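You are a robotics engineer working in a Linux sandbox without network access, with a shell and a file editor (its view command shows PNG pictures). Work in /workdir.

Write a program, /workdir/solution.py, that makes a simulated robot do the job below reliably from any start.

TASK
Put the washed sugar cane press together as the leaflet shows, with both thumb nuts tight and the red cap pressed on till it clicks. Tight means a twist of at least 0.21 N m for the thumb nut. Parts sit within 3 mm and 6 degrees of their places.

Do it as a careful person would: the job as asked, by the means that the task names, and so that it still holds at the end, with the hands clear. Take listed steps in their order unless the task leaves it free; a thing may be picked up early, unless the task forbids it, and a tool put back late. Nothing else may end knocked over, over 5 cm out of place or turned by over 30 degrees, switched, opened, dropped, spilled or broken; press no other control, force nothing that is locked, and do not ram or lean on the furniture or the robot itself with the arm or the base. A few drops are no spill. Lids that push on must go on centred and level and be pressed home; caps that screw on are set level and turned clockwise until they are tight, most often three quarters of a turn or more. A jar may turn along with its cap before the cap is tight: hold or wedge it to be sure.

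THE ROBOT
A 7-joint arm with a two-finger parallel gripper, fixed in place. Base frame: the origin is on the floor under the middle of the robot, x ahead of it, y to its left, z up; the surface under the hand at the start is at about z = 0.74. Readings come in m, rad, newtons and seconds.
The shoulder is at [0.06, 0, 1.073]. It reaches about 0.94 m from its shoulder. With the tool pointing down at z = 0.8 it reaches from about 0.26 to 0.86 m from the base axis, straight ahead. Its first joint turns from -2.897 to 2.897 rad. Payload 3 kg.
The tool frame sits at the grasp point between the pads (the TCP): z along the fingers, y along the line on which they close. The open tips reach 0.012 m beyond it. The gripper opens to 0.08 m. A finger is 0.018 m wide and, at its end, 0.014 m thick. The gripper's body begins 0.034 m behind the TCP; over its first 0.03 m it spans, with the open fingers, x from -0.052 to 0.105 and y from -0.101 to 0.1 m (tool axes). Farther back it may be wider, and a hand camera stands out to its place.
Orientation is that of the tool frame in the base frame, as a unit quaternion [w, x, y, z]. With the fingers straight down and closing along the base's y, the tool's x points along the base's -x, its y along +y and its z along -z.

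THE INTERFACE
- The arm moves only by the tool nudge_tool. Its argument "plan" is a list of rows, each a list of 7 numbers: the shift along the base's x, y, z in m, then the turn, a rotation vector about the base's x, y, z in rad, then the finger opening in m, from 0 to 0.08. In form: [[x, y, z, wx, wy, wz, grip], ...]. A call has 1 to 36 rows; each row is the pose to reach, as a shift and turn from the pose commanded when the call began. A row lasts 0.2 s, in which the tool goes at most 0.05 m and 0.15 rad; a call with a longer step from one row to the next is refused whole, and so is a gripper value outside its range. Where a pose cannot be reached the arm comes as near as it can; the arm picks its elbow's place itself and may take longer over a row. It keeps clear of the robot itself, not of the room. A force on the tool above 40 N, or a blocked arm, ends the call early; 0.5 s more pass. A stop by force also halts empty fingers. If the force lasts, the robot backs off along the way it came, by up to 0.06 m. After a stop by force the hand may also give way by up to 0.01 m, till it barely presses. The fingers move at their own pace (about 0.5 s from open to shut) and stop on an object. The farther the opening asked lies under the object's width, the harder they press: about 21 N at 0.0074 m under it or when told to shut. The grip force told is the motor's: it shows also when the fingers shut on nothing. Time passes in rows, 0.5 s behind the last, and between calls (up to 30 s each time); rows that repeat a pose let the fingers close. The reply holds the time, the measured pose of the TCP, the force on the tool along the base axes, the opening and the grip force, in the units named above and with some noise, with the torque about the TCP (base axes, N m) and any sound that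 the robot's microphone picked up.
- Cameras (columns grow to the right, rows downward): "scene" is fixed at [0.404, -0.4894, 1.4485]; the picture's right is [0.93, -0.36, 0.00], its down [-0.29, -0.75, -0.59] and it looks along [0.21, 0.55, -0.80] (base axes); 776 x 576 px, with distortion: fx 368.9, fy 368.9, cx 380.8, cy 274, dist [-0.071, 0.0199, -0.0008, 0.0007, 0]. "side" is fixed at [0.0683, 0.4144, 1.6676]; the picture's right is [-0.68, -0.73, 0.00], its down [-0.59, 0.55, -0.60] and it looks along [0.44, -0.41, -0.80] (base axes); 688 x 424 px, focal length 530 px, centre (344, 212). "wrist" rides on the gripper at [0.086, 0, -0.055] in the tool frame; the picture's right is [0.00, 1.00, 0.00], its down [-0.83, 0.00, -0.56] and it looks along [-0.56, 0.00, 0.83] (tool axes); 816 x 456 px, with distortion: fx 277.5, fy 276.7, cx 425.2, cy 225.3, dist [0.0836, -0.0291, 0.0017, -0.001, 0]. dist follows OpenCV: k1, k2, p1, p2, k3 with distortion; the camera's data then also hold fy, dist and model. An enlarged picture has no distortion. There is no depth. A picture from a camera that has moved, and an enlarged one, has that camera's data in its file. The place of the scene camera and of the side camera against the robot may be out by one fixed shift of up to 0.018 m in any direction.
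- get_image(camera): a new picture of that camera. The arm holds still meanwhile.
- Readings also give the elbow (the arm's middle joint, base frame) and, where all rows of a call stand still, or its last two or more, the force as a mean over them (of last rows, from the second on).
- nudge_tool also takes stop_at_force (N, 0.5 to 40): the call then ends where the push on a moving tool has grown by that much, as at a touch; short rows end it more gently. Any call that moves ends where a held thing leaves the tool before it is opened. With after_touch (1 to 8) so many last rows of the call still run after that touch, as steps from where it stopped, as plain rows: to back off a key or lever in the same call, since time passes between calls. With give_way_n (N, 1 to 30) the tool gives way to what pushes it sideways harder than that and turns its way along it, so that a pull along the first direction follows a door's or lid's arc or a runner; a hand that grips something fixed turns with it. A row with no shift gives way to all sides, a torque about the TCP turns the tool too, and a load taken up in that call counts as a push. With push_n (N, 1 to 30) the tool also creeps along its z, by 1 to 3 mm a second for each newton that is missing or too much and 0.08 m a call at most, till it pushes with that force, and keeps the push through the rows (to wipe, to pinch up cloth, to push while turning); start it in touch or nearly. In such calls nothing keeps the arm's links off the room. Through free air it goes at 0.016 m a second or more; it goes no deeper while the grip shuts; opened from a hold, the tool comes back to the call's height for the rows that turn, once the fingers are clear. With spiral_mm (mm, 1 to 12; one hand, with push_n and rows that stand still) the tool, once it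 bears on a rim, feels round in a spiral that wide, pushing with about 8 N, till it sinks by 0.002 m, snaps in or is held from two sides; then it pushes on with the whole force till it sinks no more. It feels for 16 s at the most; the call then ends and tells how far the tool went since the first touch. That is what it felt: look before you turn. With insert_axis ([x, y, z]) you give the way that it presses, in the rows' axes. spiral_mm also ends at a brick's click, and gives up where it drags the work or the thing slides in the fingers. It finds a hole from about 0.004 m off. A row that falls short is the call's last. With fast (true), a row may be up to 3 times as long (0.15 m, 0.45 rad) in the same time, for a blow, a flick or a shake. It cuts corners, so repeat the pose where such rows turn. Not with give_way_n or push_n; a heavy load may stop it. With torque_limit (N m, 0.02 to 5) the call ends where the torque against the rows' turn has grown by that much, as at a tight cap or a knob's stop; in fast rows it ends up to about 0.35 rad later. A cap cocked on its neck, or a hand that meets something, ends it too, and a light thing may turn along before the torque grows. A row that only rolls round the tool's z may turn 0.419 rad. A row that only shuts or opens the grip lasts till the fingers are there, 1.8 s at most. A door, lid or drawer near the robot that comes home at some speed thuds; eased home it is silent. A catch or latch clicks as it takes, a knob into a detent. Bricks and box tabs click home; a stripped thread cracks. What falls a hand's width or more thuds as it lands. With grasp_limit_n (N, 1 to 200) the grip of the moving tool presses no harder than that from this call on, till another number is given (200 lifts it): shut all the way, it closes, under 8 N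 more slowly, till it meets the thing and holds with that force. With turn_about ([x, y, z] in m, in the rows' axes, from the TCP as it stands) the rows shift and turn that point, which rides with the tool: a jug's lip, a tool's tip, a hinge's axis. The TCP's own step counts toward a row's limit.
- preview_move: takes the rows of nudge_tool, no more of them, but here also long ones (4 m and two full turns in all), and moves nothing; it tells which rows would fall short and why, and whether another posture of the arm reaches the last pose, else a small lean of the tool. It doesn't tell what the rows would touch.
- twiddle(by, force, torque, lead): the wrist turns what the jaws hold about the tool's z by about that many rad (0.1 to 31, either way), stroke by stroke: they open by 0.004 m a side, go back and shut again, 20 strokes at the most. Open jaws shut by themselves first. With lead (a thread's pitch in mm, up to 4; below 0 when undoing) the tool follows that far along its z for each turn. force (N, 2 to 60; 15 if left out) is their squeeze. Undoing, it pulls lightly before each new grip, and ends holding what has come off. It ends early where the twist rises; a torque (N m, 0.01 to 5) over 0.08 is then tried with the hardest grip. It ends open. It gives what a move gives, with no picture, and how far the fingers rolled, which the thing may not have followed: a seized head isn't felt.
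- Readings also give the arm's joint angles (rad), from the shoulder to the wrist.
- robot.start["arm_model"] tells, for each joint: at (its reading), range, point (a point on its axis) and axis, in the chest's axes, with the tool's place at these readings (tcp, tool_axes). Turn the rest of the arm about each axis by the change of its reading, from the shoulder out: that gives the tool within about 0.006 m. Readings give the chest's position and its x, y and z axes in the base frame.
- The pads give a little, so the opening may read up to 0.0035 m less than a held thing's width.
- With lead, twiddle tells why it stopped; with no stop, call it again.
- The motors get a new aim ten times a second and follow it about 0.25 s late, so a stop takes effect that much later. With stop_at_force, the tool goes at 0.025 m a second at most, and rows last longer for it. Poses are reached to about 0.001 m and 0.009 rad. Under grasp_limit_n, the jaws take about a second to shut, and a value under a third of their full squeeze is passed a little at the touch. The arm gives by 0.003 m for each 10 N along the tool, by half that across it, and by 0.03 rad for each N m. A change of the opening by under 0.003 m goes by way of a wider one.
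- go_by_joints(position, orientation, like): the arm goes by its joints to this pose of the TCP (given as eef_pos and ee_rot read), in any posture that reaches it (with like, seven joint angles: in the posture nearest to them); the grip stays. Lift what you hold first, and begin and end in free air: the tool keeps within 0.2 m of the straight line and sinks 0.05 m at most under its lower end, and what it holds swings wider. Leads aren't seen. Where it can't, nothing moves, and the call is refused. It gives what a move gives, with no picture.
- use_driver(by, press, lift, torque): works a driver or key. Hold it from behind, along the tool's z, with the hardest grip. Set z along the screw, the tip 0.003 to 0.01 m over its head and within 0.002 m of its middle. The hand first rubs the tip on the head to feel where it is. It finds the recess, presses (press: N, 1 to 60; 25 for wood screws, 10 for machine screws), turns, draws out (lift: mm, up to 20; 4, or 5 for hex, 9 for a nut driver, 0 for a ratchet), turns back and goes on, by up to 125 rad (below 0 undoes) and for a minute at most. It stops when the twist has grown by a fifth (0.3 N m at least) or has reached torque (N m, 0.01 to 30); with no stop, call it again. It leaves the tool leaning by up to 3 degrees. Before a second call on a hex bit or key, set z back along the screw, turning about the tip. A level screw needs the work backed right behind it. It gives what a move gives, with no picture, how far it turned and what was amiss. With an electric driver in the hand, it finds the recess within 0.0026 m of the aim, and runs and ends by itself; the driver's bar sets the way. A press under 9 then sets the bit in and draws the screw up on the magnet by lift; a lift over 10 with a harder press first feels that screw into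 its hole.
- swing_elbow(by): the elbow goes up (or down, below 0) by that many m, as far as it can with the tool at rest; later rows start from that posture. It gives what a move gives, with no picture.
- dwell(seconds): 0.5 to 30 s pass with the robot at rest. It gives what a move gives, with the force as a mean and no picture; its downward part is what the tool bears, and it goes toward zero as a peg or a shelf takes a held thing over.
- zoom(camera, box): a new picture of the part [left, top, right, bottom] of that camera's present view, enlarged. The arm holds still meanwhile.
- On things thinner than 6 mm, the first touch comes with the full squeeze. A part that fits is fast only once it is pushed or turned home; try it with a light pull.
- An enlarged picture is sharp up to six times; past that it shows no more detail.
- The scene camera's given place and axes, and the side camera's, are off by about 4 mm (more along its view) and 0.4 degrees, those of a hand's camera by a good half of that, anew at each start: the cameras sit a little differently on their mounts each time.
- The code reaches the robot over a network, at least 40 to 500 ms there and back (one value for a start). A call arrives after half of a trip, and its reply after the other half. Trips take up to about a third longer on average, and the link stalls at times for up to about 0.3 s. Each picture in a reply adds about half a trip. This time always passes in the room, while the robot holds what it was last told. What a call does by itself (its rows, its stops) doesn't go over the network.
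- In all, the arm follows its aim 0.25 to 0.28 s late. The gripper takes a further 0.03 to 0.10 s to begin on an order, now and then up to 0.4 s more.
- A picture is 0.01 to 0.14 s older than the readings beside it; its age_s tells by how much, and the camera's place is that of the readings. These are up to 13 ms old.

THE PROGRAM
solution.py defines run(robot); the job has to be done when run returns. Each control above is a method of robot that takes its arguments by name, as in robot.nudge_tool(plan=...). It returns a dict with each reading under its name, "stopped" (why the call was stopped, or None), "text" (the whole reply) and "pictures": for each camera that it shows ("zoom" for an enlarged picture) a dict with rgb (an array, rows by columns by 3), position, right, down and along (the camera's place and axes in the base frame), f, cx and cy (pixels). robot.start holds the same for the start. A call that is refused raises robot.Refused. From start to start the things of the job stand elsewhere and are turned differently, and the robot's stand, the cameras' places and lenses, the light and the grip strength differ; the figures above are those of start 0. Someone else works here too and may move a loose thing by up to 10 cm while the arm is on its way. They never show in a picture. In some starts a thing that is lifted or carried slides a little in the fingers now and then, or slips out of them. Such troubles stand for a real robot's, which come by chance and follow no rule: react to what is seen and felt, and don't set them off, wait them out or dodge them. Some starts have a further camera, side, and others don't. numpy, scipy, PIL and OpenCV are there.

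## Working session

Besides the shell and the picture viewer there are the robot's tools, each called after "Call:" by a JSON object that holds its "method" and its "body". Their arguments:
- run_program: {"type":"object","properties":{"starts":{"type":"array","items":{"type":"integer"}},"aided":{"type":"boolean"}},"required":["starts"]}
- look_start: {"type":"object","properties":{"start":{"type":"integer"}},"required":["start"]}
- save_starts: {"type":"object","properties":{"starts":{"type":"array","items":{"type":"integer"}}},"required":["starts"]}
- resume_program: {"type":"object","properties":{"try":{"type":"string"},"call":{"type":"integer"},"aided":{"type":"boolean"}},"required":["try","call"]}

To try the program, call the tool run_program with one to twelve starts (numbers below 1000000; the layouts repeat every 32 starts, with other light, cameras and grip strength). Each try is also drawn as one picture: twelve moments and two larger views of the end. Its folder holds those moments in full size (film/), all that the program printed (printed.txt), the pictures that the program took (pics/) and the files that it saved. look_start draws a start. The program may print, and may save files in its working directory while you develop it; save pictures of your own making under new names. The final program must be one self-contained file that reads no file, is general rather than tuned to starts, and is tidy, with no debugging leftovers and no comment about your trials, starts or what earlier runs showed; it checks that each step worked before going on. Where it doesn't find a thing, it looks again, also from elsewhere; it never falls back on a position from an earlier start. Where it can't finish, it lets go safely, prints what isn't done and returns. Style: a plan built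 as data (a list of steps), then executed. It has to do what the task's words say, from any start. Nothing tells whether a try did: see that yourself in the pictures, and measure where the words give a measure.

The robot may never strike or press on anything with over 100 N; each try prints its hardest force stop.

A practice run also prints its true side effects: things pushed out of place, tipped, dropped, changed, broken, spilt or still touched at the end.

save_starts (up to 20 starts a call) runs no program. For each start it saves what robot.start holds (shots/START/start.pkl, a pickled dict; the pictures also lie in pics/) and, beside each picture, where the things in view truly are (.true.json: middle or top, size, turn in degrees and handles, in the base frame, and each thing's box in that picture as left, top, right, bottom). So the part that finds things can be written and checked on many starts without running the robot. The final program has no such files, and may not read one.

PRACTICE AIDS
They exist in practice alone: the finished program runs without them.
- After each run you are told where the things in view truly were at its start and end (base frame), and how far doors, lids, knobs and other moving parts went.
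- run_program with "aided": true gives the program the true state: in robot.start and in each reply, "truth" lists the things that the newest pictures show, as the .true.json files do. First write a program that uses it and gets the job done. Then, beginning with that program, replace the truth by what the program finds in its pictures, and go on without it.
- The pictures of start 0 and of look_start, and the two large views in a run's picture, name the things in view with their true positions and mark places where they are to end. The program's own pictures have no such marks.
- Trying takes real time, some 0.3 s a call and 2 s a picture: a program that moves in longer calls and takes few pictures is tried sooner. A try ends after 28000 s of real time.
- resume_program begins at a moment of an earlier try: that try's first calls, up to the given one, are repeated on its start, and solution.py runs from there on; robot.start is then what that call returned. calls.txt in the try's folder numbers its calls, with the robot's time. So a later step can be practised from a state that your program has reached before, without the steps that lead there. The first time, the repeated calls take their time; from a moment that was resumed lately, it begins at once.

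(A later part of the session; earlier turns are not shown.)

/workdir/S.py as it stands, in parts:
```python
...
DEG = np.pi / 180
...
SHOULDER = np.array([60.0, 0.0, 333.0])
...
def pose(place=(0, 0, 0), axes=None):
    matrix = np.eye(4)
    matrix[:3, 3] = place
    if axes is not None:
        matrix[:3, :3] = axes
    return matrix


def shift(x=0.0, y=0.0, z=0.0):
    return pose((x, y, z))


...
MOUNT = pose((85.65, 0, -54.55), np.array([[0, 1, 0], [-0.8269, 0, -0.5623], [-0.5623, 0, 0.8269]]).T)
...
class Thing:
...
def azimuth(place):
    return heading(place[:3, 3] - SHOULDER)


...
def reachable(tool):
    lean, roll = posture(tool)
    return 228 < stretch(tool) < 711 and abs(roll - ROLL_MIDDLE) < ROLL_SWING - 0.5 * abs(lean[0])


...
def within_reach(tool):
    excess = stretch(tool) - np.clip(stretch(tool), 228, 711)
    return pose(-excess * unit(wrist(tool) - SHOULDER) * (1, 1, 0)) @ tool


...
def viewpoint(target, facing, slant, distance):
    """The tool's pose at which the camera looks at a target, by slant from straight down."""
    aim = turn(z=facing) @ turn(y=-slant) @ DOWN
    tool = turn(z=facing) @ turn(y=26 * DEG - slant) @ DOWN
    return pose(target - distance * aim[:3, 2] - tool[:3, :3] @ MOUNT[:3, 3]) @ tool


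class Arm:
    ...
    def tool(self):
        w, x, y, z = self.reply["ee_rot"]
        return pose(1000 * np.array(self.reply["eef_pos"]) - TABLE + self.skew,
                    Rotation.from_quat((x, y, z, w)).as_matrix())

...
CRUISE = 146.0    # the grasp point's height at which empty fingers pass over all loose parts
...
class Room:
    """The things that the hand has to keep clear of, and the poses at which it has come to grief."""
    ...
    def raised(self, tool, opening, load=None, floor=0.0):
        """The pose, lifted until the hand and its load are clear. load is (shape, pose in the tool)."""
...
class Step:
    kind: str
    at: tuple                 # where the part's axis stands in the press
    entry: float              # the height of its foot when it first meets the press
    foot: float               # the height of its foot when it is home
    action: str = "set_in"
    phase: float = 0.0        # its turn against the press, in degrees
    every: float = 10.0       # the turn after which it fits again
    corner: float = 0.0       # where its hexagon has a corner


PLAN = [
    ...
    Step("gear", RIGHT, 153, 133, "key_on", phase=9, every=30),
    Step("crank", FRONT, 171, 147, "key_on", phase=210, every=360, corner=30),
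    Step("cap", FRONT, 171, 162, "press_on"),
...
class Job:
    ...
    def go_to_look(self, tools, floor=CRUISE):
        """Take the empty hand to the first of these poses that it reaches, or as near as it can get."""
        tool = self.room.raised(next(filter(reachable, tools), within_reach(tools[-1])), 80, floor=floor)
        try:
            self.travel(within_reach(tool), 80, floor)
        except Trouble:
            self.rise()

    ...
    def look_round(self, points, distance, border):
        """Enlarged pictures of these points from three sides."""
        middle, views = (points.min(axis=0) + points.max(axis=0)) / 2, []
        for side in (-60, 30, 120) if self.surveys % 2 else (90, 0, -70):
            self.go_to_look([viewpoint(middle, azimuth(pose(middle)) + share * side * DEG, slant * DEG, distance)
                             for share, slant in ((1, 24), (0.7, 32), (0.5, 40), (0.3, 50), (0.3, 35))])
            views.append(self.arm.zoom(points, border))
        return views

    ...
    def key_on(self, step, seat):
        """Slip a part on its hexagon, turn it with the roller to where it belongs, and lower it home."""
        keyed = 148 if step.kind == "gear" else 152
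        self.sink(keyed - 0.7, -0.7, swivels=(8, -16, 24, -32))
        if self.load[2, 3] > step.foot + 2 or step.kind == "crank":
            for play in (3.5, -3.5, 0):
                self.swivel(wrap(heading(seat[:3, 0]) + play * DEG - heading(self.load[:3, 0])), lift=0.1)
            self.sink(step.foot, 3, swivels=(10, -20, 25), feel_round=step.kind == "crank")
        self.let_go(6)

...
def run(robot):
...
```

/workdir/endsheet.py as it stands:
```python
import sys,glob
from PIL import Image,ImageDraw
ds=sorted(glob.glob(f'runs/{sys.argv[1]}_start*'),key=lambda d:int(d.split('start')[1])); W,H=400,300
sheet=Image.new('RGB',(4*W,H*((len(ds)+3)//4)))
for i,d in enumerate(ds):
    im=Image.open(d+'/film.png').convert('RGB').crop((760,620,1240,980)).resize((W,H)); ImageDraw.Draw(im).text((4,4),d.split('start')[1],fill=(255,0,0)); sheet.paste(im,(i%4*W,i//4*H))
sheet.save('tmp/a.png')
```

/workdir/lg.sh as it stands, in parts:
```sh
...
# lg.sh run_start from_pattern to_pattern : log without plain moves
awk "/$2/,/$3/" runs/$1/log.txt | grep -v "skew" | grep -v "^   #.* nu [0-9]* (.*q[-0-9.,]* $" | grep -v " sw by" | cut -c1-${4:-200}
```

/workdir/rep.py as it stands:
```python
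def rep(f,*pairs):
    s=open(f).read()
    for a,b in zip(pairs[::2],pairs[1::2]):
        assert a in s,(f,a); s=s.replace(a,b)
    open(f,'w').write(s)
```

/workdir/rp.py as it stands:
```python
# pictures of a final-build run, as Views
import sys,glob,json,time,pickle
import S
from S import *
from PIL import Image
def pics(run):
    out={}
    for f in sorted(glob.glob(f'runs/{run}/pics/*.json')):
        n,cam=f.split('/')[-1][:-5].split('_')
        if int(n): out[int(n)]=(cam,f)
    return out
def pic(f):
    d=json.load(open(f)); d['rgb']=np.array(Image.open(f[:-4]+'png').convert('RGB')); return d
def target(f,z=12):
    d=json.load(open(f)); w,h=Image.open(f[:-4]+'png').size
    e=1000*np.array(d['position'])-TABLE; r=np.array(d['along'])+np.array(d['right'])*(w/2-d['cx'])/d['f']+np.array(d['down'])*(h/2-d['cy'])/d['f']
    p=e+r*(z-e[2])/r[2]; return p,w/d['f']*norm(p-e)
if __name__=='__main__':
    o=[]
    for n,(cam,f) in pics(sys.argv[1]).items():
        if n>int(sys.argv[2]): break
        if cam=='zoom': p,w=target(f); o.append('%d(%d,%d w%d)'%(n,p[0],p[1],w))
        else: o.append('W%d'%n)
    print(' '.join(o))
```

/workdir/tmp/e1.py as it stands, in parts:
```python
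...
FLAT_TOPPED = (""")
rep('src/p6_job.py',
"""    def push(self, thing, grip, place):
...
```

View /workdir/tmp/a.png

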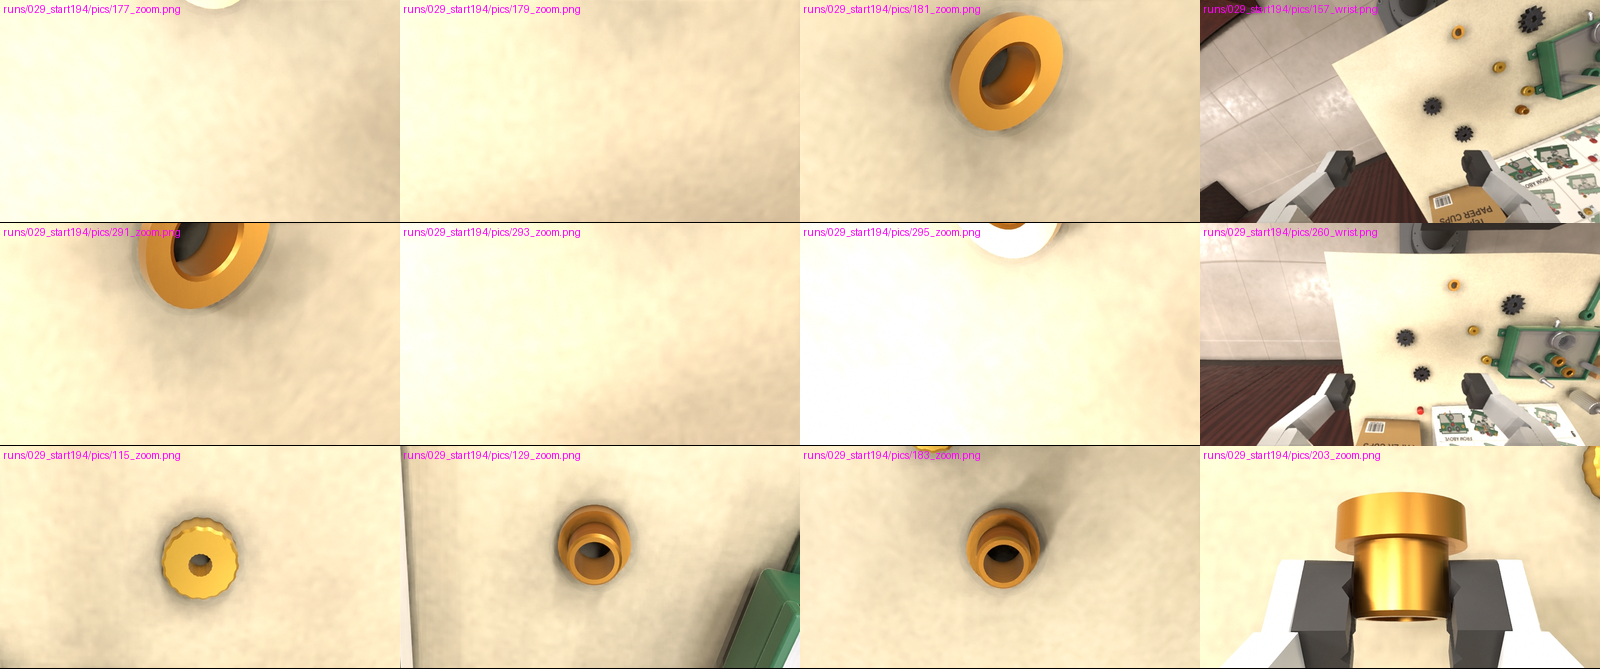

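```bash
cd /workdir && export OMP_NUM_THREADS=1 OPENBLAS_NUM_THREADS=1
python3 rp.py 029_start199 400 | tr ' ' '\n' | tail -75 | tr '\n' ' '; echo; grep -n "" runs/029_start199/calls.txt | sed -n 262,320p | awk '{printf "%s:%s:%s ",$1,$2,substr($4,1,3)}' | sed 's/[0-9]*:\([0-9]*:[0-9.]*:\)/\1/g'; echo; for r in runs/02[134]_start*; do grep -h "check" $r/log.txt | awk 'NR>0' | sed -n '11,14p' | grep -o "rot \[[^]]*\]" | awk -F, '{printf "%s", $3}' | tr -d ']'; echo -n " | "; done
```

```text
w293) 147(259,810 w253) 155(430,722 w454) 162(392,606 w228) 170(335,637 w480) 177(354,569 w300) 179(318,622 w265) 187(164,665 w765) 198(270,565 w358) 200(106,660 w373) 209(414,476 w859) 218(375,506 w635) 221(195,437 w104) 229(72,557 w316) 245(170,585 w204) 247(340,264 w103) 254(259,311 w313) 267(314,399 w204) 269(352,569 w159) 271(530,231 w150) 280(205,696 w478) 291(269,600 w300) 293(343,617 w127) 295(386,165 w149) 302(236,746 w446) 316(279,655 w297) 318(399,562 w126) 320(557,114 w150) 330(164,575 w465) 342(276,544 w293) 345(352,570 w161) 347(240,400 w102) 354(90,518 w155) 361(-15,621 w304) 370(190,283 w465) 381(260,392 w306) 384(107,454 w101) 391(414,729 w356) 
262:935.8:nud 263:937.1:nud 264:938.4:nud 265:939.6:nud 266:941.7:nud 267:944.0:nud 268:945.7:nud 269:947.3:nud 270:950.5:nud 271:953.1:nud 272:954.6:nud 273:954.9:zoo 274:959.3:nud 275:959.7:zoo 276:965.2:nud 277:965.5:zoo 278:967.2:nud 279:972.9:nud 280:974.2:nud 281:975.5:nud 282:976.8:nud 283:978.4:nud 284:980.2:nud 285:985.1:nud 286:985.5:zoo 287:987.9:nud 288:989.4:nud 289:990.7:nud 290:992.8:nud 291:1010.7:nud 292:1013.8:nud 293:1015.5:nud 294:1017.0:nud 295:1019.6:nud 296:1021.1:nud 297:1022.7:nud 298:1023.1:zoo 299:1028.5:nud 300:1028.9:zoo 301:1034.8:nud 302:1035.2:zoo 303:1038.5:nud 304:1044.1:nud 305:1045.4:nud 306:1047.3:nud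 307:1049.1:nud 308:1052.4:nud 309:1052.8:zoo 310:1054.4:nud 311:1056.9:nud 312:1059.7:nud 313:1061.2:nud 314:1062.7:nud 315:1068.2:nud 316:1068.6:zoo 317:1070.3:nud 318:1074.2:nud 319:1075.6:nud 320:1076.9:nud 
 -0.9 0.0 -1.0 -3.0 |  -0.5 -0.1 -0.5 1.7 |  -0.4 0.4 -0.4 |  -0.5 -0.0 -0.7 0.3 |  0.2 -0.2 -0.6 1.9 |  -0.0 -0.4 -0.5 0.1 |  -0.1 0.3 -10.0 0.7 |  -0.3 30.1 0.4 1.7 |  -0.4 -0.7 -0.5 -3.2 |  -0.7 -0.4 -0.8 -0.2 |  0.0 -0.6 -0.3 0.7 |  -0.8 -0.3 -1.0 -2.1 |  -0.0 0.1 -0.4 -0.6 |  -0.6 -0.0 -0.6 -0.9 |  -0.1 -0.1 -0.7 -0.5 |  -0.4 -0.0 0.6 -2.7 |  -0.7 0.2 -0.4 -2.8 |  -0.4 0.2 -0.2 -1.7 |  0.0 0.3 -0.3 0.8 |  -0.5 0.1 -0.5 1.7 |  -0.0 0.2 -0.4 1.9 |  -0.2 0.3 |  -0.6 0.1 -0.4 -2.2 |  -0.3 0.1 -0.2 1.7 |  -0.5 0.2 0.3 -2.1 |  0.2 0.2 -0.0 -4.7 |  0.1 -0.1 0.1 -0.5 |  -0.5 -0.2 -0.4 0.7 |  |  -0.2 -0.3 -0.5 -1.1 |  0.2 -0.1 -0.6 -1.7 |  -0.0 -0.0 -0.4 1.8 |  -0.5 0.6 0.5 -2.8 |  -0.2 -0.0 -0.4 |  -0.4 -0.3 -19.7 1.3 |  -0.3 -0.0 -0.4 0.7 | 
```

```bash
cd /workdir && for r in runs/02[134]_start*; do grep -H "check" $r/log.txt | grep "rot \[[^]]*, -1[09]\.[0-9]\]" | cut -c1-120; done; f=$(for r in runs/024_start*; do grep -l "check.*, -19.7\]" $r/log.txt; done); sed -n '/STEP gear/,$p' $f | grep -v skew | cut -c1-175 | awk '/check/{c++} c>=1 && c<3 || /check/' | grep -v "^   twins\|rivals" | head -64
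```

```text
runs/021_start27/log.txt:  fit53 check 0.88 d [0.75, -1.26, 1.3] rot [0.1, -0.1, -10.0] 
runs/024_start155/log.txt:  fit52 check 0.79 d [0.8, 0.58, 0.5] rot [0.5, -0.1, -19.7] 
```

```bash
cd /workdir && for f in runs/024_start155/log.txt runs/021_start27/log.txt; do n=$(grep -n "check.*, -1[09]\.[07]\]" $f | cut -d: -f1); sed -n "$((n-44)),$((n))p" $f | grep -v "skew\|twins\|rivals\|kept" | sed 's/ q[-0-9.,]* / /; s/lean [-0-9.,]*//' | cut -c1-150; echo ======; done
```

```text
   #349 t1127 nu 4 stop_=10 (397.7 491.0 168.2 roll 66.7 ) w53.2 G41 F0,0,-1.9 T-0.01,-0.02,-0.05 
   #350 t1128 nu 2 (396.3 490.1 168.8 roll 66.7 ) w53.2 G41 F-1,0,-1.7 T-0.02,0.01,0.02 
   #351 t1130 nu 6 stop_=8 (395.8 490.5 161.5 roll 66.6 ) w53.2 G42 F-1,1,-0.7 T-0.01,0.01,0.02 
 height 148.74 147.3
   #352 t1131 nu 5 (395.9 491.1 160.9 roll 58.6 ) w53.2 G41 F1,3,-1.1 T0.03,-0.02,0.04 
   #353 t1133 nu 5 (396.0 491.0 161.0 roll 51.4 ) w53.2 G41 F2,4,-3.5 T0.03,-0.01,0.07 
   #354 t1134 nu 4 (395.9 490.9 161.2 roll 54.5 ) w53.2 G40 F1,3,-2.7 T0.06,0.00,0.02 
   #355 t1137 nu 13 stop_=8 (396.4 491.2 145.4 roll 54.5 ) w53.2 G41 F0,2,2.7 T-0.02,0.07,0.04 
 height 132.64 133
   #356 t1139 nu 2 (396.4 491.2 145.4 roll 54.5 ) w61.1 F-0,0,0.4 T0.01,0.00,-0.02 
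   #357 t1140 nu 3 (397.6 490.0 177.1 roll 54.7 ) w61.1 F-1,-1,0.2 T-0.03,0.01,-0.05 
  fit48 check 0.78 d [-0.56, -0.76, 1.22] rot [-0.7, 0.5, -0.3] 
STEP 12 gear (16.3, -36.0) after call 358 real 1769
   #359 t1145 nu 14 (472.1 465.6 186.4 roll 0.0 ) w80.1 F-0,0,0.1 T0.00,0.02,0.03 
  fit49 shaft 0.95 d [-0.15, 0.13, -0.62] rot [0.0, 0.0, -9.6] 
 grip gear (784.0 294.9 14.0 roll 28.3 ) [0.0, 0.0, 14.0] 71 2.15 False
   #361 t1150 nu 17 (783.7 295.4 146.4 roll 28.2 ) w71.0 F0,-0,0.7 T-0.01,-0.02,0.01 
  fit50 inspect 0.78 d [0.31, 0.7, 0.0] rot [0.0, 0.0, 29.6] (784.3 295.5 0.0 yaw 65.0 tilt 0.0)
 grip gear (784.3 295.5 14.0 roll 27.8 ) [0.0, 0.0, 14.0] 71 2.25 False
   #363 t1151 nu 1 (784.2 297.0 146.7 roll 27.5 ) w71.0 F0,-0,-0.2 T0.00,0.01,-0.01 
   #364 t1157 nu 4 stop_=8 (783.4 297.3 29.9 roll 27.6 ) w71.0 F-0,0,0.2 T-0.01,0.03,0.00 
   #365 t1158 nu 2 (784.7 294.8 30.0 roll 27.8 ) w71.0 F-1,0,-0.9 T0.04,0.01,-0.03 
   #366 t1159 nu 2 (784.8 295.6 29.7 roll 27.7 ) w71.0 F0,0,0.0 T0.00,-0.01,0.00 
   #367 t1160 nu 4 stop_=6 (784.9 294.7 13.9 roll 27.8 ) w71.0 F-1,0,-0.5 T-0.01,0.02,0.01 
   #368 t1162 nu 3 (784.6 294.7 14.1 roll 27.8 ) w53.1 G41 F0,0,0.4 T-0.01,0.03,-0.03 
   #369 t1166 nu 21 (448.6 439.8 193.0 roll 110.0 ) w53.1 G40 F0,-0,-2.1 T0.03,-0.02,-0.01 
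  fit51 hold 0.86 d [0.96, 0.07, -0.01] rot [-0.0, 0.4, -0.2] 
   #371 t1168 nu 4 (447.6 439.3 184.0 roll 91.5 ) w53.1 G41 F-1,0,-1.5 T0.00,0.00,-0.03 
   #372 t1170 nu 3 stop_=10 (448.4 438.9 171.1 roll 91.7 ) w53.1 G40 F-0,0,-2.0 T0.01,0.05,0.01 
   #373 t1171 nu 2 (448.0 437.9 170.4 roll 91.7 ) w53.1 G41 F-1,-0,-0.8 T-0.04,-0.01,-0.01 
   #374 t1172 nu 2 (449.0 437.7 170.2 roll 91.8 ) w53.1 G41 F-0,0,-0.8 T-0.01,0.02,-0.01 
   #375 t1174 nu 6 stop_=8 (449.4 438.6 165.4 roll 91.8 ) w53.1 G41 F-4,1,3.2 T0.00,0.08,-0.01 
   #376 t1180 nu 3 push_=10 spira=3.5 (447.6 440.3 147.3 roll 91.5 ) w53.1 G41 F0,-0,0.5 T0.04,0.02,-0.03 the tool went since the first touch: [-0.001
 height 132.66 147.3
   #377 t1181 nu 2 (447.6 440.3 147.3 roll 91.5 ) w61.0 F1,-0,0.5 T0.03,0.00,-0.03 
   #378 t1182 nu 3 (447.2 440.1 182.7 roll 91.5 ) w61.0 F0,0,0.4 T0.01,0.00,0.01 
  fit52 check 0.79 d [0.8, 0.58, 0.5] rot [0.5, -0.1, -19.7] 
======
 height 133.42 133
   #588 t1830 nu 2 (395.7 490.4 146.2 roll 55.1 ) w60.0 F0,-1,0.7 T-0.01,0.02,0.01 
   #589 t1832 nu 3 (395.2 489.7 178.2 roll 55.2 ) w60.0 F0,-1,-0.5 T0.00,0.01,0.00 
  fit49 check 0.87 d [-0.58, -1.23, 2.07] rot [-0.3, 0.3, 0.3] 
STEP 12 gear (16.3, -36.0) after call 590 real 1849
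   #591 t1836 nu 14 (470.9 467.6 187.9 roll -0.0 ) w79.9 F0,-1,-0.5 T-0.01,-0.03,0.03 
  fit50 shaft 0.96 d [0.02, 0.46, -1.22] rot [0.0, 0.0, -10.7] 
 grip gear (781.4 296.9 14.0 roll 27.8 ) [0.0, 0.0, 14.0] 71 1.87 False
   #593 t1840 nu 17 (782.1 296.3 144.0 roll 27.7 ) w71.4 F0,0,0.2 T-0.04,-0.01,-0.01 
  fit51 inspect 0.86 d [1.98, 0.33, 0.0] rot [0.0, 0.0, -30.2] (783.4 297.2 0.0 yaw 5.0 tilt 0.0)
 grip gear (783.4 297.2 14.0 roll 27.7 ) [0.0, 0.0, 14.0] 71 2.2 False
   #595 t1842 nu 1 (784.0 296.3 143.5 roll 27.8 ) w71.4 F-1,-1,-1.4 T-0.01,0.00,0.01 
   #596 t1847 nu 4 stop_=8 (784.8 297.1 26.5 roll 27.8 ) w71.4 F0,0,-0.6 T-0.02,0.00,0.00 
   #597 t1848 nu 2 (783.5 296.6 28.9 roll 27.8 ) w71.4 F-0,-0,0.2 T-0.01,-0.01,-0.01 
   #598 t1849 nu 4 stop_=6 (782.6 296.9 14.6 roll 27.7 ) w71.4 F-0,-1,0.6 T0.02,0.00,0.01 
   #599 t1851 nu 3 (782.5 296.9 14.5 roll 27.7 ) w53.2 G28 F-0,-0,-0.4 T0.07,0.02,-0.03 
   #600 t1856 nu 21 (447.1 437.8 197.3 roll 110.2 ) w53.2 G28 F0,-0,-2.7 T-0.03,-0.02,0.01 
  fit52 hold 0.89 d [0.33, 0.06, 0.12] rot [-0.0, 0.1, -0.1] 
   #602 t1858 nu 4 (447.5 439.0 189.8 roll 90.6 ) w53.2 G28 F0,-0,-1.5 T-0.01,0.02,-0.01 
   #603 t1859 nu 4 stop_=10 (447.8 439.2 169.7 roll 90.7 ) w53.2 G28 F0,-0,-1.7 T0.00,-0.02,0.00 
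   #604 t1861 nu 5 stop_=8 (447.6 439.0 163.2 roll 90.7 ) w53.2 G28 F-1,0,-1.1 T0.02,0.00,-0.03 
 height 148.42 147.3
   #605 t1863 nu 9 (447.2 439.1 164.9 roll 113.4 ) w53.2 G28 F3,1,0.9 T0.04,-0.05,0.01 
   #606 t1865 nu 4 (447.4 439.2 164.6 roll 106.9 ) w53.2 G28 F-0,1,-0.6 T0.01,0.01,-0.01 
   #607 t1866 nu 3 (447.4 439.6 164.8 roll 110.3 ) w53.2 G28 F1,0,0.2 T-0.01,-0.02,-0.02 
   #608 t1867 nu 14 stop_=8 (447.8 440.1 164.8 roll 110.2 ) w53.2 G28 F0,-1,0.2 T0.00,0.00,0.00 stopped in row 5: force
 height 150.02 133
   #609 t1869 nu 5 (447.7 439.4 165.8 roll 120.2 ) w53.2 G28 F0,-0,-1.7 T0.00,-0.01,0.01 
   #610 t1871 nu 15 stop_=8 (447.5 439.4 165.1 roll 120.6 ) w53.2 G28 F-1,-0,0.3 T-0.02,-0.01,-0.01 stopped in row 5: force
 height 150.31 133
   #611 t1873 nu 8 (446.9 440.2 166.5 roll 100.5 ) w53.2 G28 F0,-0,-1.8 T-0.01,-0.02,0.00 
   #612 t1877 nu 15 stop_=8 (447.8 439.4 147.4 roll 100.6 ) w53.2 G28 F-0,-2,0.4 T0.02,0.06,-0.01 stopped in row 15: force
 height 132.61 133
   #613 t1878 nu 2 (447.8 439.4 147.4 roll 100.6 ) w61.2 F-0,-0,0.2 T-0.02,-0.02,0.00 
   #614 t1879 nu 3 (446.2 440.8 182.0 roll 100.4 ) w61.2 F-0,-0,0.0 T0.01,0.01,-0.03 
  fit53 check 0.88 d [0.75, -1.26, 1.3] rot [0.1, -0.1, -10.0] 
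======
```

```bash
cd /workdir && export OMP_NUM_THREADS=1 OPENBLAS_NUM_THREADS=1 && cat > tmp/v1.py <<'E'
import sys; sys.path.insert(0,'.')
from S import *
def seen(tool,p):
    x,y,z=(inv(tool@MOUNT)@(*p,1))[:3]; return x/z*277,y/z*277,z
def old(side): return [(s*side,sl) for s,sl in ((1,24),(.7,32),(.5,40),(.3,50),(.3,35))]
def new(side): return [(s*side,sl) for s,sl in ((1,24),(.7,32),(.5,40),(.3,50))]+[(135+side/2,sl) for sl in (24,32,40,50)]+[(.3*side,35)]
room=Room([Thing('press',shift(0,-900),True)])
for name,f in (('old',old),('new',new)):
  for dist in (185,245):
    print(name,dist)
    for r in (170,200,230,260,290,320,360,400,450,800,880):
        m=np.array([60+r,0,11.]); o=[]
        for side in (-60,30,120,90,0,-70):
            c=f(side); tools=[viewpoint(m,a*DEG,sl*DEG,dist) for a,sl in c]
            i=next((i for i,t in enumerate(tools) if reachable(t)),-1)
            t=within_reach(room.raised(tools[i] if i>=0 else within_reach(tools[-1]),80,floor=CRUISE)); u,v,z=seen(t,m)
            o.append('%4d/%d v%4d d%3d%s'%(*c[i],v,z,' ' if abs(u)<330 and -185<v<60 and reachable(t) else '!'))
        print(r,*o)
E
python3 tmp/v1.py
```

```text
old 185
170  -18/35 v-471 d 92!    9/35 v-635 d 76!   36/35 v-213 d139!   27/35 v-321 d115!    0/35 v-715 d 70!  -21/35 v-417 d 99!
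200  -18/35 v-384 d104!    9/35 v-457 d 94!   36/35 v-221 d137!   27/35 v-298 d119!    0/35 v-486 d 90!  -21/35 v-355 d109!
230  -18/35 v-291 d121!    9/35 v-328 d113!   36/35 v-193 d145!   27/35 v-242 d132!    0/35 v-342 d111!  -21/35 v-275 d124!
260  -18/35 v-215 d139!    9/35 v-235 d133!   36/35 v-156 d157!   27/35 v-187 d147!    0/35 v-243 d131!  -21/35 v-206 d141!
290  -18/35 v-155 d157!    9/35 v-166 d153!   36/35 v-120 d170!   27/35 v-139 d163!    0/35 v-170 d152!  -21/35 v-150 d159!
320  -60/24 v -53 d202    30/24 v -53 d202    84/32 v -57 d200    90/24 v -53 d202     0/24 v -53 d202   -70/24 v -53 d202 
360  -60/24 v -53 d202    30/24 v -53 d202   120/24 v -53 d202    90/24 v -53 d202     0/24 v -53 d202   -70/24 v -53 d202 
400  -60/24 v -53 d202    30/24 v -53 d202   120/24 v -53 d202    90/24 v -53 d202     0/24 v -53 d202   -70/24 v -53 d202 
450  -60/24 v -53 d202    30/24 v -53 d202   120/24 v -53 d202    90/24 v -53 d202     0/24 v -53 d202   -70/24 v -53 d202 
800  -42/32 v -57 d200    21/32 v -57 d200   120/24 v -53 d202    62/32 v -57 d200     0/32 v -57 d200   -49/32 v -57 d200 
880  -18/50 v -73 d199     9/50 v -73 d199    36/50 v -73 d199    27/50 v -73 d199     0/50 v -73 d199   -21/50 v -73 d199 
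old 245
170  -18/35 v-133 d189!    9/35 v-217 d158!   36/35 v -52 d234!   27/35 v -83 d214!    0/35 v-138 d363!  -21/35 v-113 d198!
200  -18/35 v-267 d144!    9/35 v-376 d120!   36/35 v-116 d197!   27/35 v-177 d171!    0/35 v-434 d111!  -21/35 v-234 d153!
230  -18/35 v-241 d151!    9/35 v-299 d136!   36/35 v-127 d192!   27/35 v-179 d171!    0/35 v-323 d131!  -21/35 v-220 d157!
260  -18/35 v-194 d165!    9/35 v-227 d155!   36/35 v-116 d197!   27/35 v-154 d180!    0/35 v-240 d151!  -21/35 v-181 d170!
290  -18/35 v-149 d182!    9/35 v-169 d174!   36/35 v -98 d206!   27/35 v-123 d193!    0/35 v-176 d172!  -21/35 v-141 d186!
320  -60/24 v -39 d242    30/24 v -39 d242   120/24 v -39 d242    90/24 v -39 d242     0/24 v -39 d242   -70/24 v -39 d242 
360  -60/24 v -39 d242    30/24 v -39 d242   120/24 v -39 d242    90/24 v -39 d242     0/24 v -39 d242   -70/24 v -39 d242 
400  -60/24 v -39 d242    30/24 v -39 d242   120/24 v -39 d242    90/24 v -39 d242     0/24 v -39 d242   -70/24 v -39 d242 
450  -60/24 v -39 d242    30/24 v -39 d242   120/24 v -39 d242    90/24 v -39 d242     0/24 v -39 d242   -70/24 v -39 d242 
800  -60/24 v -39 d242    30/24 v -39 d242    84/32 v -39 d242    62/32 v -39 d242     0/24 v -39 d242   -70/24 v -39 d242 
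880  -30/40 v -39 d242    15/40 v -39 d242    36/50 v -39 d242    27/50 v -39 d242     0/40 v -39 d242   -35/40 v -39 d242 
new 185
170  -18/35 v-471 d 92!    9/35 v-635 d 76!   36/35 v-213 d139!   27/35 v-321 d115!    0/35 v-715 d 70!  -21/35 v-417 d 99!
200  -18/35 v-384 d104!  150/50 v -73 d199   195/50 v -73 d199   180/50 v -73 d199     0/35 v-486 d 90!  -21/35 v-355 d109!
230  -18/35 v-291 d121!  150/50 v -73 d199   195/50 v -73 d199   180/50 v -73 d199   135/50 v -73 d199   -21/35 v-275 d124!
260  105/50 v -73 d199   150/40 v -62 d200   195/40 v -62 d200   180/40 v -62 d200   135/40 v -62 d200   -21/35 v-206 d141!
290  105/40 v -62 d200   150/40 v -62 d200   195/32 v -57 d200   180/32 v -57 d200   135/40 v -62 d200   100/50 v -73 d199 
320  -60/24 v -53 d202    30/24 v -53 d202    84/32 v -57 d200    90/24 v -53 d202     0/24 v -53 d202   -70/24 v -53 d202 
360  -60/24 v -53 d202    30/24 v -53 d202   120/24 v -53 d202    90/24 v -53 d202     0/24 v -53 d202   -70/24 v -53 d202 
400  -60/24 v -53 d202    30/24 v -53 d202   120/24 v -53 d202    90/24 v -53 d202     0/24 v -53 d202   -70/24 v -53 d202 
450  -60/24 v -53 d202    30/24 v -53 d202   120/24 v -53 d202    90/24 v -53 d202     0/24 v -53 d202   -70/24 v -53 d202 
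800  -42/32 v -57 d200    21/32 v -57 d200   120/24 v -53 d202    62/32 v -57 d200     0/32 v -57 d200   -49/32 v -57 d200 
880  -18/50 v -73 d199     9/50 v -73 d199    36/50 v -73 d199    27/50 v -73 d199     0/50 v -73 d199   -21/50 v -73 d199 
new 245
170  -18/35 v-133 d189!  150/50 v -39 d242   195/50 v -39 d242   180/50 v -39 d242   135/50 v -39 d242   -21/35 v-113 d198!
200  -18/35 v-267 d144!  150/50 v -39 d242   195/40 v -39 d242   180/40 v -39 d242   135/50 v -39 d242   -21/35 v-234 d153!
230  105/50 v -39 d242   150/40 v -39 d242   195/40 v -39 d242   180/40 v -39 d242   135/40 v -39 d242   100/50 v -39 d242 
260  105/50 v -39 d242   150/32 v -39 d242   195/32 v -39 d242   180/32 v -39 d242   135/40 v -39 d242   100/50 v -39 d242 
290  105/32 v -39 d242   150/32 v -39 d242   195/32 v -39 d242   180/32 v -39 d242   135/32 v -39 d242   100/40 v -39 d242 
320  -60/24 v -39 d242    30/24 v -39 d242   120/24 v -39 d242    90/24 v -39 d242     0/24 v -39 d242   -70/24 v -39 d242 
360  -60/24 v -39 d242    30/24 v -39 d242   120/24 v -39 d242    90/24 v -39 d242     0/24 v -39 d242   -70/24 v -39 d242 
400  -60/24 v -39 d242    30/24 v -39 d242   120/24 v -39 d242    90/24 v -39 d242     0/24 v -39 d242   -70/24 v -39 d242 
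450  -60/24 v -39 d242    30/24 v -39 d242   120/24 v -39 d242    90/24 v -39 d242     0/24 v -39 d242   -70/24 v -39 d242 
800  -60/24 v -39 d242    30/24 v -39 d242    84/32 v -39 d242    62/32 v -39 d242     0/24 v -39 d242   -70/24 v -39 d242 
880  -30/40 v -39 d242    15/40 v -39 d242    36/50 v -39 d242    27/50 v -39 d242     0/40 v -39 d242   -35/40 v -39 d242 
```

```bash
cd /workdir && export OMP_NUM_THREADS=1 OPENBLAS_NUM_THREADS=1 && python3 - <<'E'
from rep import rep
rep('src/p6_job.py',
'''        """Enlarged pictures of these points from three sides."""''',
'''        """Enlarged pictures of these points from three sides; near the stand, the camera looks back at them."""''',
'''            self.go_to_look([viewpoint(middle, azimuth(pose(middle)) + share * side * DEG, slant * DEG, distance)
                             for share, slant in ((1, 24), (0.7, 32), (0.5, 40), (0.3, 50), (0.3, 35))])
''','''            outward = [(share * side, slant, 1) for share, slant in ((1, 24), (0.7, 32), (0.5, 40), (0.3, 50))]
            back = product([150 + 0.4 * side], (32, 40, 50), (1, 1.25, 1.5))
            self.go_to_look([viewpoint(middle, azimuth(pose(middle)) + facing * DEG, slant * DEG, far * distance)
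                             for facing, slant, far in (*outward, *back, (0.3 * side, 35, 1))])
''',
'''    corner: float = 0.0       # where its hexagon has a corner
''','''    corner: float = 0.0       # where its hexagon has a corner
    rock: tuple = (3.5, -3.5)    # turns past its place that take up the play of what it drives, in degrees
''',
'''phase=210, every=360, corner=30),''','''phase=210, every=360, corner=30, rock=(16, -16, 11, -5)),''',
'''            for play in (3.5, -3.5, 0):''','''            for play in (*step.rock, 0):''',
'''        """Slip a part on its hexagon, turn it with the roller to where it belongs, and lower it home."""''',
'''        """Slip a part on its hexagon, turn it and what it drives to where they belong, and lower it home."""''')
E
python3 build.py lib; cat > tmp/v2.py <<'E'
import sys; sys.path.insert(0,'.')
from S import *
def seen(tool,p):
    x,y,z=(inv(tool@MOUNT)@(*p,1))[:3]; return x/z*277,y/z*277,z
room=Room([Thing('press',shift(0,-900),True)])
for dist in (180,245):
    for r in (170,200,230,248,270,290,320,880,950):
        m=np.array([60+r,0,11.]); o=[]
        for side in (-60,30,120,90,0,-70):
            c=[(s*side,sl,1) for s,sl in ((1,24),(.7,32),(.5,40),(.3,50))]+list(product([150+.4*side],(32,40,50),(1,1.25,1.5)))+[(.3*side,35,1)]
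            tools=[viewpoint(m,a*DEG,sl*DEG,f*dist) for a,sl,f in c]
            i=next((i for i,t in enumerate(tools) if reachable(t)),-1)
            t=within_reach(room.raised(tools[i] if i>=0 else within_reach(tools[-1]),80,floor=CRUISE)); u,v,z=seen(t,m)
            o.append('%4d/%d d%3d r%d z%d%s'%(*c[i][:2],z,norm((t[:3,3]-SHOULDER)[:2]),t[2,3],' ' if abs(u)<330 and -185<v<60 and reachable(t) else '!'))
        print(r,*o)
E
python3 tmp/v2.py; cat scen_holder.py | head -40; cat build.py
```

```text
170  126/50 d267 r247 z169   162/50 d225 r239 z146   198/50 d225 r239 z146   186/50 d225 r241 z146   150/50 d225 r235 z146   122/50 d267 r243 z169 
200  126/50 d225 r249 z146   162/40 d267 r274 z185   198/40 d267 r274 z185   186/40 d267 r276 z185   150/40 d267 r269 z185   122/50 d225 r245 z146 
230  126/40 d267 r282 z185   162/40 d222 r276 z151   198/40 d222 r276 z151   186/32 d267 r281 z194   150/40 d222 r272 z151   122/40 d267 r278 z185 
248  126/40 d222 r279 z151   162/32 d267 r298 z194   198/32 d267 r298 z194   186/32 d267 r299 z194   150/32 d267 r294 z194   122/40 d222 r276 z151 
270  126/32 d267 r303 z194   162/32 d222 r297 z156   198/32 d222 r297 z156   186/32 d222 r298 z156   150/32 d222 r294 z156   122/32 d267 r300 z194 
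290  126/32 d222 r307 z156   162/32 d222 r317 z156   198/32 d222 r317 z156   186/32 d199 r294 z146   150/32 d222 r314 z156   122/32 d222 r305 z156 
320  -60/24 d201 r325 z146    30/24 d201 r329 z146    84/32 d199 r319 z146    90/24 d201 r320 z146     0/24 d201 r330 z146   -70/24 d201 r323 z146 
880  -18/50 d196 r844 z146     9/50 d196 r843 z146    36/50 d196 r849 z146    27/50 d196 r846 z146     0/50 d196 r842 z146   -21/50 d196 r845 z146 
950  -18/35 d271 r828 z146     9/35 d273 r829 z146    36/35 d262 r823 z146    27/35 d267 r826 z146     0/35 d273 r829 z146   -21/35 d270 r827 z146 
170  126/32 d363 r245 z277   162/32 d363 r270 z277   198/32 d363 r270 z277   186/32 d363 r273 z277   150/32 d363 r265 z277   122/32 d363 r241 z277 
200  126/32 d363 r274 z277   162/32 d303 r268 z225   198/32 d303 r268 z225   186/32 d303 r271 z225   150/32 d363 r294 z277   122/32 d363 r269 z277 
230  126/32 d303 r278 z225   162/32 d303 r298 z225   198/32 d303 r298 z225   186/32 d303 r301 z225   150/32 d303 r294 z225   122/32 d303 r274 z225 
248  126/32 d303 r295 z225   162/32 d303 r316 z225   198/32 d303 r316 z225   186/32 d303 r319 z225   150/32 d303 r311 z225   122/32 d303 r292 z225 
270  126/32 d242 r294 z173   162/32 d242 r307 z173   198/32 d242 r307 z173   186/32 d242 r308 z173   150/32 d242 r304 z173   122/32 d303 r313 z225 
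290  126/32 d242 r314 z173   162/32 d242 r327 z173   198/32 d242 r327 z173   186/32 d242 r328 z173   150/32 d242 r324 z173   122/32 d242 r312 z173 
320  -60/24 d242 r312 z177    30/24 d242 r306 z177   120/24 d242 r328 z177    90/24 d242 r320 z177     0/24 d242 r304 z177   -70/24 d242 r314 z177 
880  -30/40 d242 r827 z166    15/40 d242 r821 z166    36/50 d242 r811 z153    27/50 d242 r803 z153     0/40 d242 r818 z166   -35/40 d242 r830 z166 
950  -18/50 d242 r867 z153     9/50 d242 r863 z153    36/35 d289 r823 z171!   27/35 d291 r825 z171!    0/50 d242 r862 z153   -21/50 d242 r869 z153 
Job.search_press = lambda self: []
def _get(job, step, first=0):
    seats = [job.press.place @ upright(*step.at, (step.phase + yaw) * DEG, step.foot) for yaw in np.arange(0, 360, step.every)]
    job.ghosts, job.shunned = [], []
    for attempt in range(first, 5):
        try:
            if attempt: job.put_down(); job.take_stock()
            if attempt > 1: job.search_falls(step.kind)
            thing = job.choose(step.kind, seats)
            if first: thing = min((t for t in job.room.loose if t.kind == step.kind), key=lambda t: apart(t.place, job.falls[-1].place))
            job.fetch(thing, seats); return seats
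        except job.troubles as trouble:
            log('TROUBLE', trouble); trace_scene(job)
    raise Trouble('no ' + step.kind)
def run(robot):
    job = Job(robot); resume(job); arm = job.arm
    rng = np.random.default_rng(int(abs(robot.start['eef_pos'][0]) * 1e5))
    job.find_press(); job.survey()
    for n in (int(rng.choice([10, 13])), int(rng.choice([14, 0, 8]))):
        step = PLAN[n]
        try:
            log('STEP', n, step.kind); _get(job, step); job.rise()
            holder = next(t for t in job.things if t.kind == 'holder')
            ends = [carry(holder.place, np.array([[8.0, y, 0]]))[0] for y in (45, -45)]
            spot = min(ends, key=lambda p: norm(p - SHOULDER))
            place = upright(*spot[:2], heading(job.load[:3, 0]), 44)
            job.travel(within_reach(job.room.raised(place @ job.hold, 60, (job.held.shape, inv(job.hold)))))
            arm.follow([arm.aim] * 4, 70); arm.follow([above(arm.aim, 60)]); arm.grip(0)
            with suppress(Trouble): job.move([arm.aim])
            log('DROP [0]'); _get(job, step, 2); log('GOT', step.kind); job.put_down()
        except job.troubles as trouble:
            log('TROUBLE', trouble)
    job.withdraw()
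import sys,glob,re,base64,pickle
mode=sys.argv[1]; extra=sys.argv[2:]
src=''.join(open(f).read() for f in sorted(glob.glob('src/p*.py')))
if mode=='final':
    src=''.join(l for l in src.splitlines(True) if not l.rstrip().endswith('#D'))
else:
    src+='\n\n'+open('src/dev.py').read()
    for f in extra:
        if f.endswith('.pkl'):
            src+='\nRESUME=%r\n'%base64.b64encode(open(f,'rb').read()).decode(); print('resume after call',pickle.load(open(f,'rb'))['calls'])
        elif '=' in f: src+='\n'+f+'\n'
        else: src+='\n'+open(f).read()
open('S.py' if mode=='lib' else 'solution.py','w').write(src)
```

```bash
cd /workdir; rm -rf src_bak_s11b; cp -r src src_bak_s11b; grep -n "MAXT" src/dev.py | cut -c1-160; python3 build.py dev && python3 -c "import ast;ast.parse(open('solution.py').read())"
```

```text
2:_LOG=None; _T0=time.time(); _STATE={'calls':0,'pics':0,'fits':0,'from':0}; RESUME=None; STOP_AT=99; MAXT=8
53:    if n>MAXT: raise SystemExit('too many troubles')
```

Call:
{"method": "run_program", "body": {"starts": [194,196,199]}}

```text
start 194: the program ran to its end; ended at 1686 s after 489 calls; force stops 0; side effects: none; picture: runs/030_start194/film.png
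truly, at the start (base frame, m): juice strainer middle [0.596, 0.09, 0.751], turned -123.0 degrees; bronze bushing middle [0.304, -0.045, 0.751], turned 116.0 degrees; bronze bushing middle [0.638, -0.012, 0.751], turned 152.0 degrees; bronze bushing middle [0.59, 0.157, 0.751], turned 83.0 degrees; short roller middle [0.661, 0.501, 0.793], turned -50.0 degrees; short roller middle [0.638, 0.375, 0.793], turned -103.0 degrees; long roller middle [0.371, 0.499, 0.802], turned -84.0 degrees; top plate middle [0.443, 0.469, 0.746], turned -90.0 degrees; gear middle [0.58, -0.116, 0.747], turned 143.0 degrees; gear middle [0.454, -0.17, 0.747], turned -30.0 degrees; gear middle [0.355, 0.121, 0.747], turned 40.0 degrees; crank middle [0.336, 0.33, 0.771], turned 170.0 degrees; thumb nut middle [0.524, 0.083, 0.746], turned -36.0 degrees; thumb nut middle [0.429, 0.03, 0.746], turned -122.0 degrees; crank cap middle [0.73, -0.116, 0.748], turned 53.0 degrees
truly, at the end (base frame, m): juice strainer middle [0.441, 0.23, 0.792], turned 117.0 degrees; bronze bushing middle [0.527, 0.194, 0.793], turned -164.0 degrees; bronze bushing middle [0.526, 0.266, 0.793], turned -172.0 degrees; bronze bushing middle [0.494, 0.23, 0.793], turned -49.0 degrees; short roller middle [0.527, 0.194, 0.839], turned -54.0 degrees; short roller middle [0.526, 0.266, 0.839], turned -127.0 degrees; long roller middle [0.494, 0.23, 0.849], turned -91.0 degrees; top plate middle [0.51, 0.23, 0.867], turned -90.0 degrees; gear middle [0.526, 0.266, 0.88], turned 172.0 degrees; gear middle [0.526, 0.194, 0.88], turned 70.0 degrees; gear middle [0.494, 0.23, 0.88], turned -32.0 degrees; crank middle [0.453, 0.206, 0.916], turned -150.0 degrees; thumb nut middle [0.51, 0.142, 0.879], turned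 -170.0 degrees; thumb nut middle [0.51, 0.318, 0.879], turned -163.0 degrees; crank cap middle [0.494, 0.23, 0.91], turned -23.0 degrees; leaflet middle [0.793, 0.141, 0.873], turned -86.0 degrees
short roller: the nut slipped out of the fingers
gear: the gear slipped out of the fingers
cap: the cap slipped out of the fingers
The press is put together.

start 196: the program ran to its end; ended at 1117 s after 350 calls; force stops 0; side effects: none; picture: runs/030_start196/film.png
truly, at the start (base frame, m): juice strainer middle [0.585, 0.14, 0.751], turned 20.0 degrees; bronze bushing middle [0.779, 0.194, 0.751], turned 24.0 degrees; bronze bushing middle [0.686, 0.162, 0.751], turned -83.0 degrees; bronze bushing middle [0.665, 0.36, 0.751], turned 14.0 degrees; short roller middle [0.273, 0.289, 0.793], turned -20.0 degrees; short roller middle [0.598, 0.46, 0.793], turned 171.0 degrees; long roller middle [0.36, 0.267, 0.802], turned 29.0 degrees; top plate middle [0.326, 0.423, 0.746], turned -53.0 degrees; gear middle [0.604, -0.031, 0.747], turned 104.0 degrees; gear middle [0.727, -0.11, 0.747], turned -154.0 degrees; gear middle [0.776, 0.083, 0.747], turned 93.0 degrees; crank middle [0.18, 0.413, 0.771], turned -3.0 degrees; thumb nut middle [0.495, 0.157, 0.746], turned -159.0 degrees; thumb nut middle [0.42, 0.22, 0.746], turned -68.0 degrees; crank cap middle [0.903, 0.092, 0.748], turned 51.0 degrees
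truly, at the end (base frame, m): juice strainer middle [0.503, 0.262, 0.792], turned -40.0 degrees; bronze bushing middle [0.588, 0.297, 0.793], turned 114.0 degrees; bronze bushing middle [0.538, 0.349, 0.793], turned -84.0 degrees; bronze bushing middle [0.54, 0.3, 0.793], turned -70.0 degrees; short roller middle [0.588, 0.297, 0.839], turned -38.0 degrees; short roller middle [0.538, 0.349, 0.839], turned -172.0 degrees; long roller middle [0.54, 0.3, 0.849], turned 76.0 degrees; top plate middle [0.551, 0.312, 0.867], turned -45.0 degrees; gear middle [0.538, 0.349, 0.88], turned -177.0 degrees; gear middle [0.589, 0.297, 0.88], turned -37.0 degrees; gear middle [0.54, 0.301, 0.88], turned -164.0 degrees; crank middle [0.528, 0.254, 0.916], turned -104.0 degrees; thumb nut middle [0.614, 0.249, 0.879], turned 100.0 degrees; thumb nut middle [0.489, 0.374, 0.879], turned -33.0 degrees; crank cap middle [0.54, 0.3, 0.91], turned 20.0 degrees; leaflet middle [0.802, 0.474, 0.873], turned -45.0 degrees
The press is put together.

start 199: the program ran to its end; ended at 1234 s after 397 calls; force stops 1, the hardest at 40 N; side effects: none; picture: runs/030_start199/film.png
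truly, at the start (base frame, m): juice strainer middle [0.681, 0.191, 0.751], turned -177.0 degrees; bronze bushing middle [0.458, 0.5, 0.751], turned -42.0 degrees; bronze bushing middle [0.646, 0.453, 0.751], turned 176.0 degrees; bronze bushing middle [0.444, 0.402, 0.751], turned 7.0 degrees; short roller middle [0.262, 0.781, 0.793], turned 48.0 degrees; short roller middle [0.314, 0.726, 0.793], turned 82.0 degrees; long roller middle [0.345, 0.644, 0.802], turned -18.0 degrees; top plate middle [0.097, 0.676, 0.746], turned 134.0 degrees; gear middle [0.562, 0.117, 0.747], turned -143.0 degrees; gear middle [0.536, 0.235, 0.747], turned -108.0 degrees; gear middle [0.39, 0.17, 0.747], turned -64.0 degrees; crank middle [-0.009, 0.626, 0.771], turned -144.0 degrees; thumb nut middle [0.343, 0.27, 0.746], turned 80.0 degrees; thumb nut middle [0.202, 0.438, 0.746], turned 90.0 degrees; crank cap middle [0.245, 0.402, 0.748], turned -112.0 degrees
truly, at the end (base frame, m): juice strainer middle [0.29, 0.474, 0.792], turned 173.0 degrees; bronze bushing middle [0.325, 0.56, 0.793], turned -81.0 degrees; bronze bushing middle [0.376, 0.51, 0.793], turned -127.0 degrees; bronze bushing middle [0.328, 0.512, 0.793], turned -35.0 degrees; short roller middle [0.377, 0.51, 0.839], turned -34.0 degrees; short roller middle [0.325, 0.56, 0.839], turned 93.0 degrees; long roller middle [0.328, 0.511, 0.849], turned -105.0 degrees; top plate middle [0.34, 0.523, 0.867], turned -45.0 degrees; gear middle [0.377, 0.51, 0.88], turned -36.0 degrees; gear middle [0.328, 0.512, 0.88], turned -45.0 degrees; gear middle [0.325, 0.561, 0.88], turned -25.0 degrees; crank middle [0.315, 0.465, 0.916], turned -105.0 degrees; thumb nut middle [0.401, 0.461, 0.879], turned 75.0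 degrees; thumb nut middle [0.277, 0.586, 0.879], turned -178.0 degrees; crank cap middle [0.328, 0.512, 0.91], turned 157.0 degrees; leaflet middle [0.53, 0.74, 0.873], turned -42.0 degrees
bushing: the fingers did not close on the bushing
The press is put together.
```

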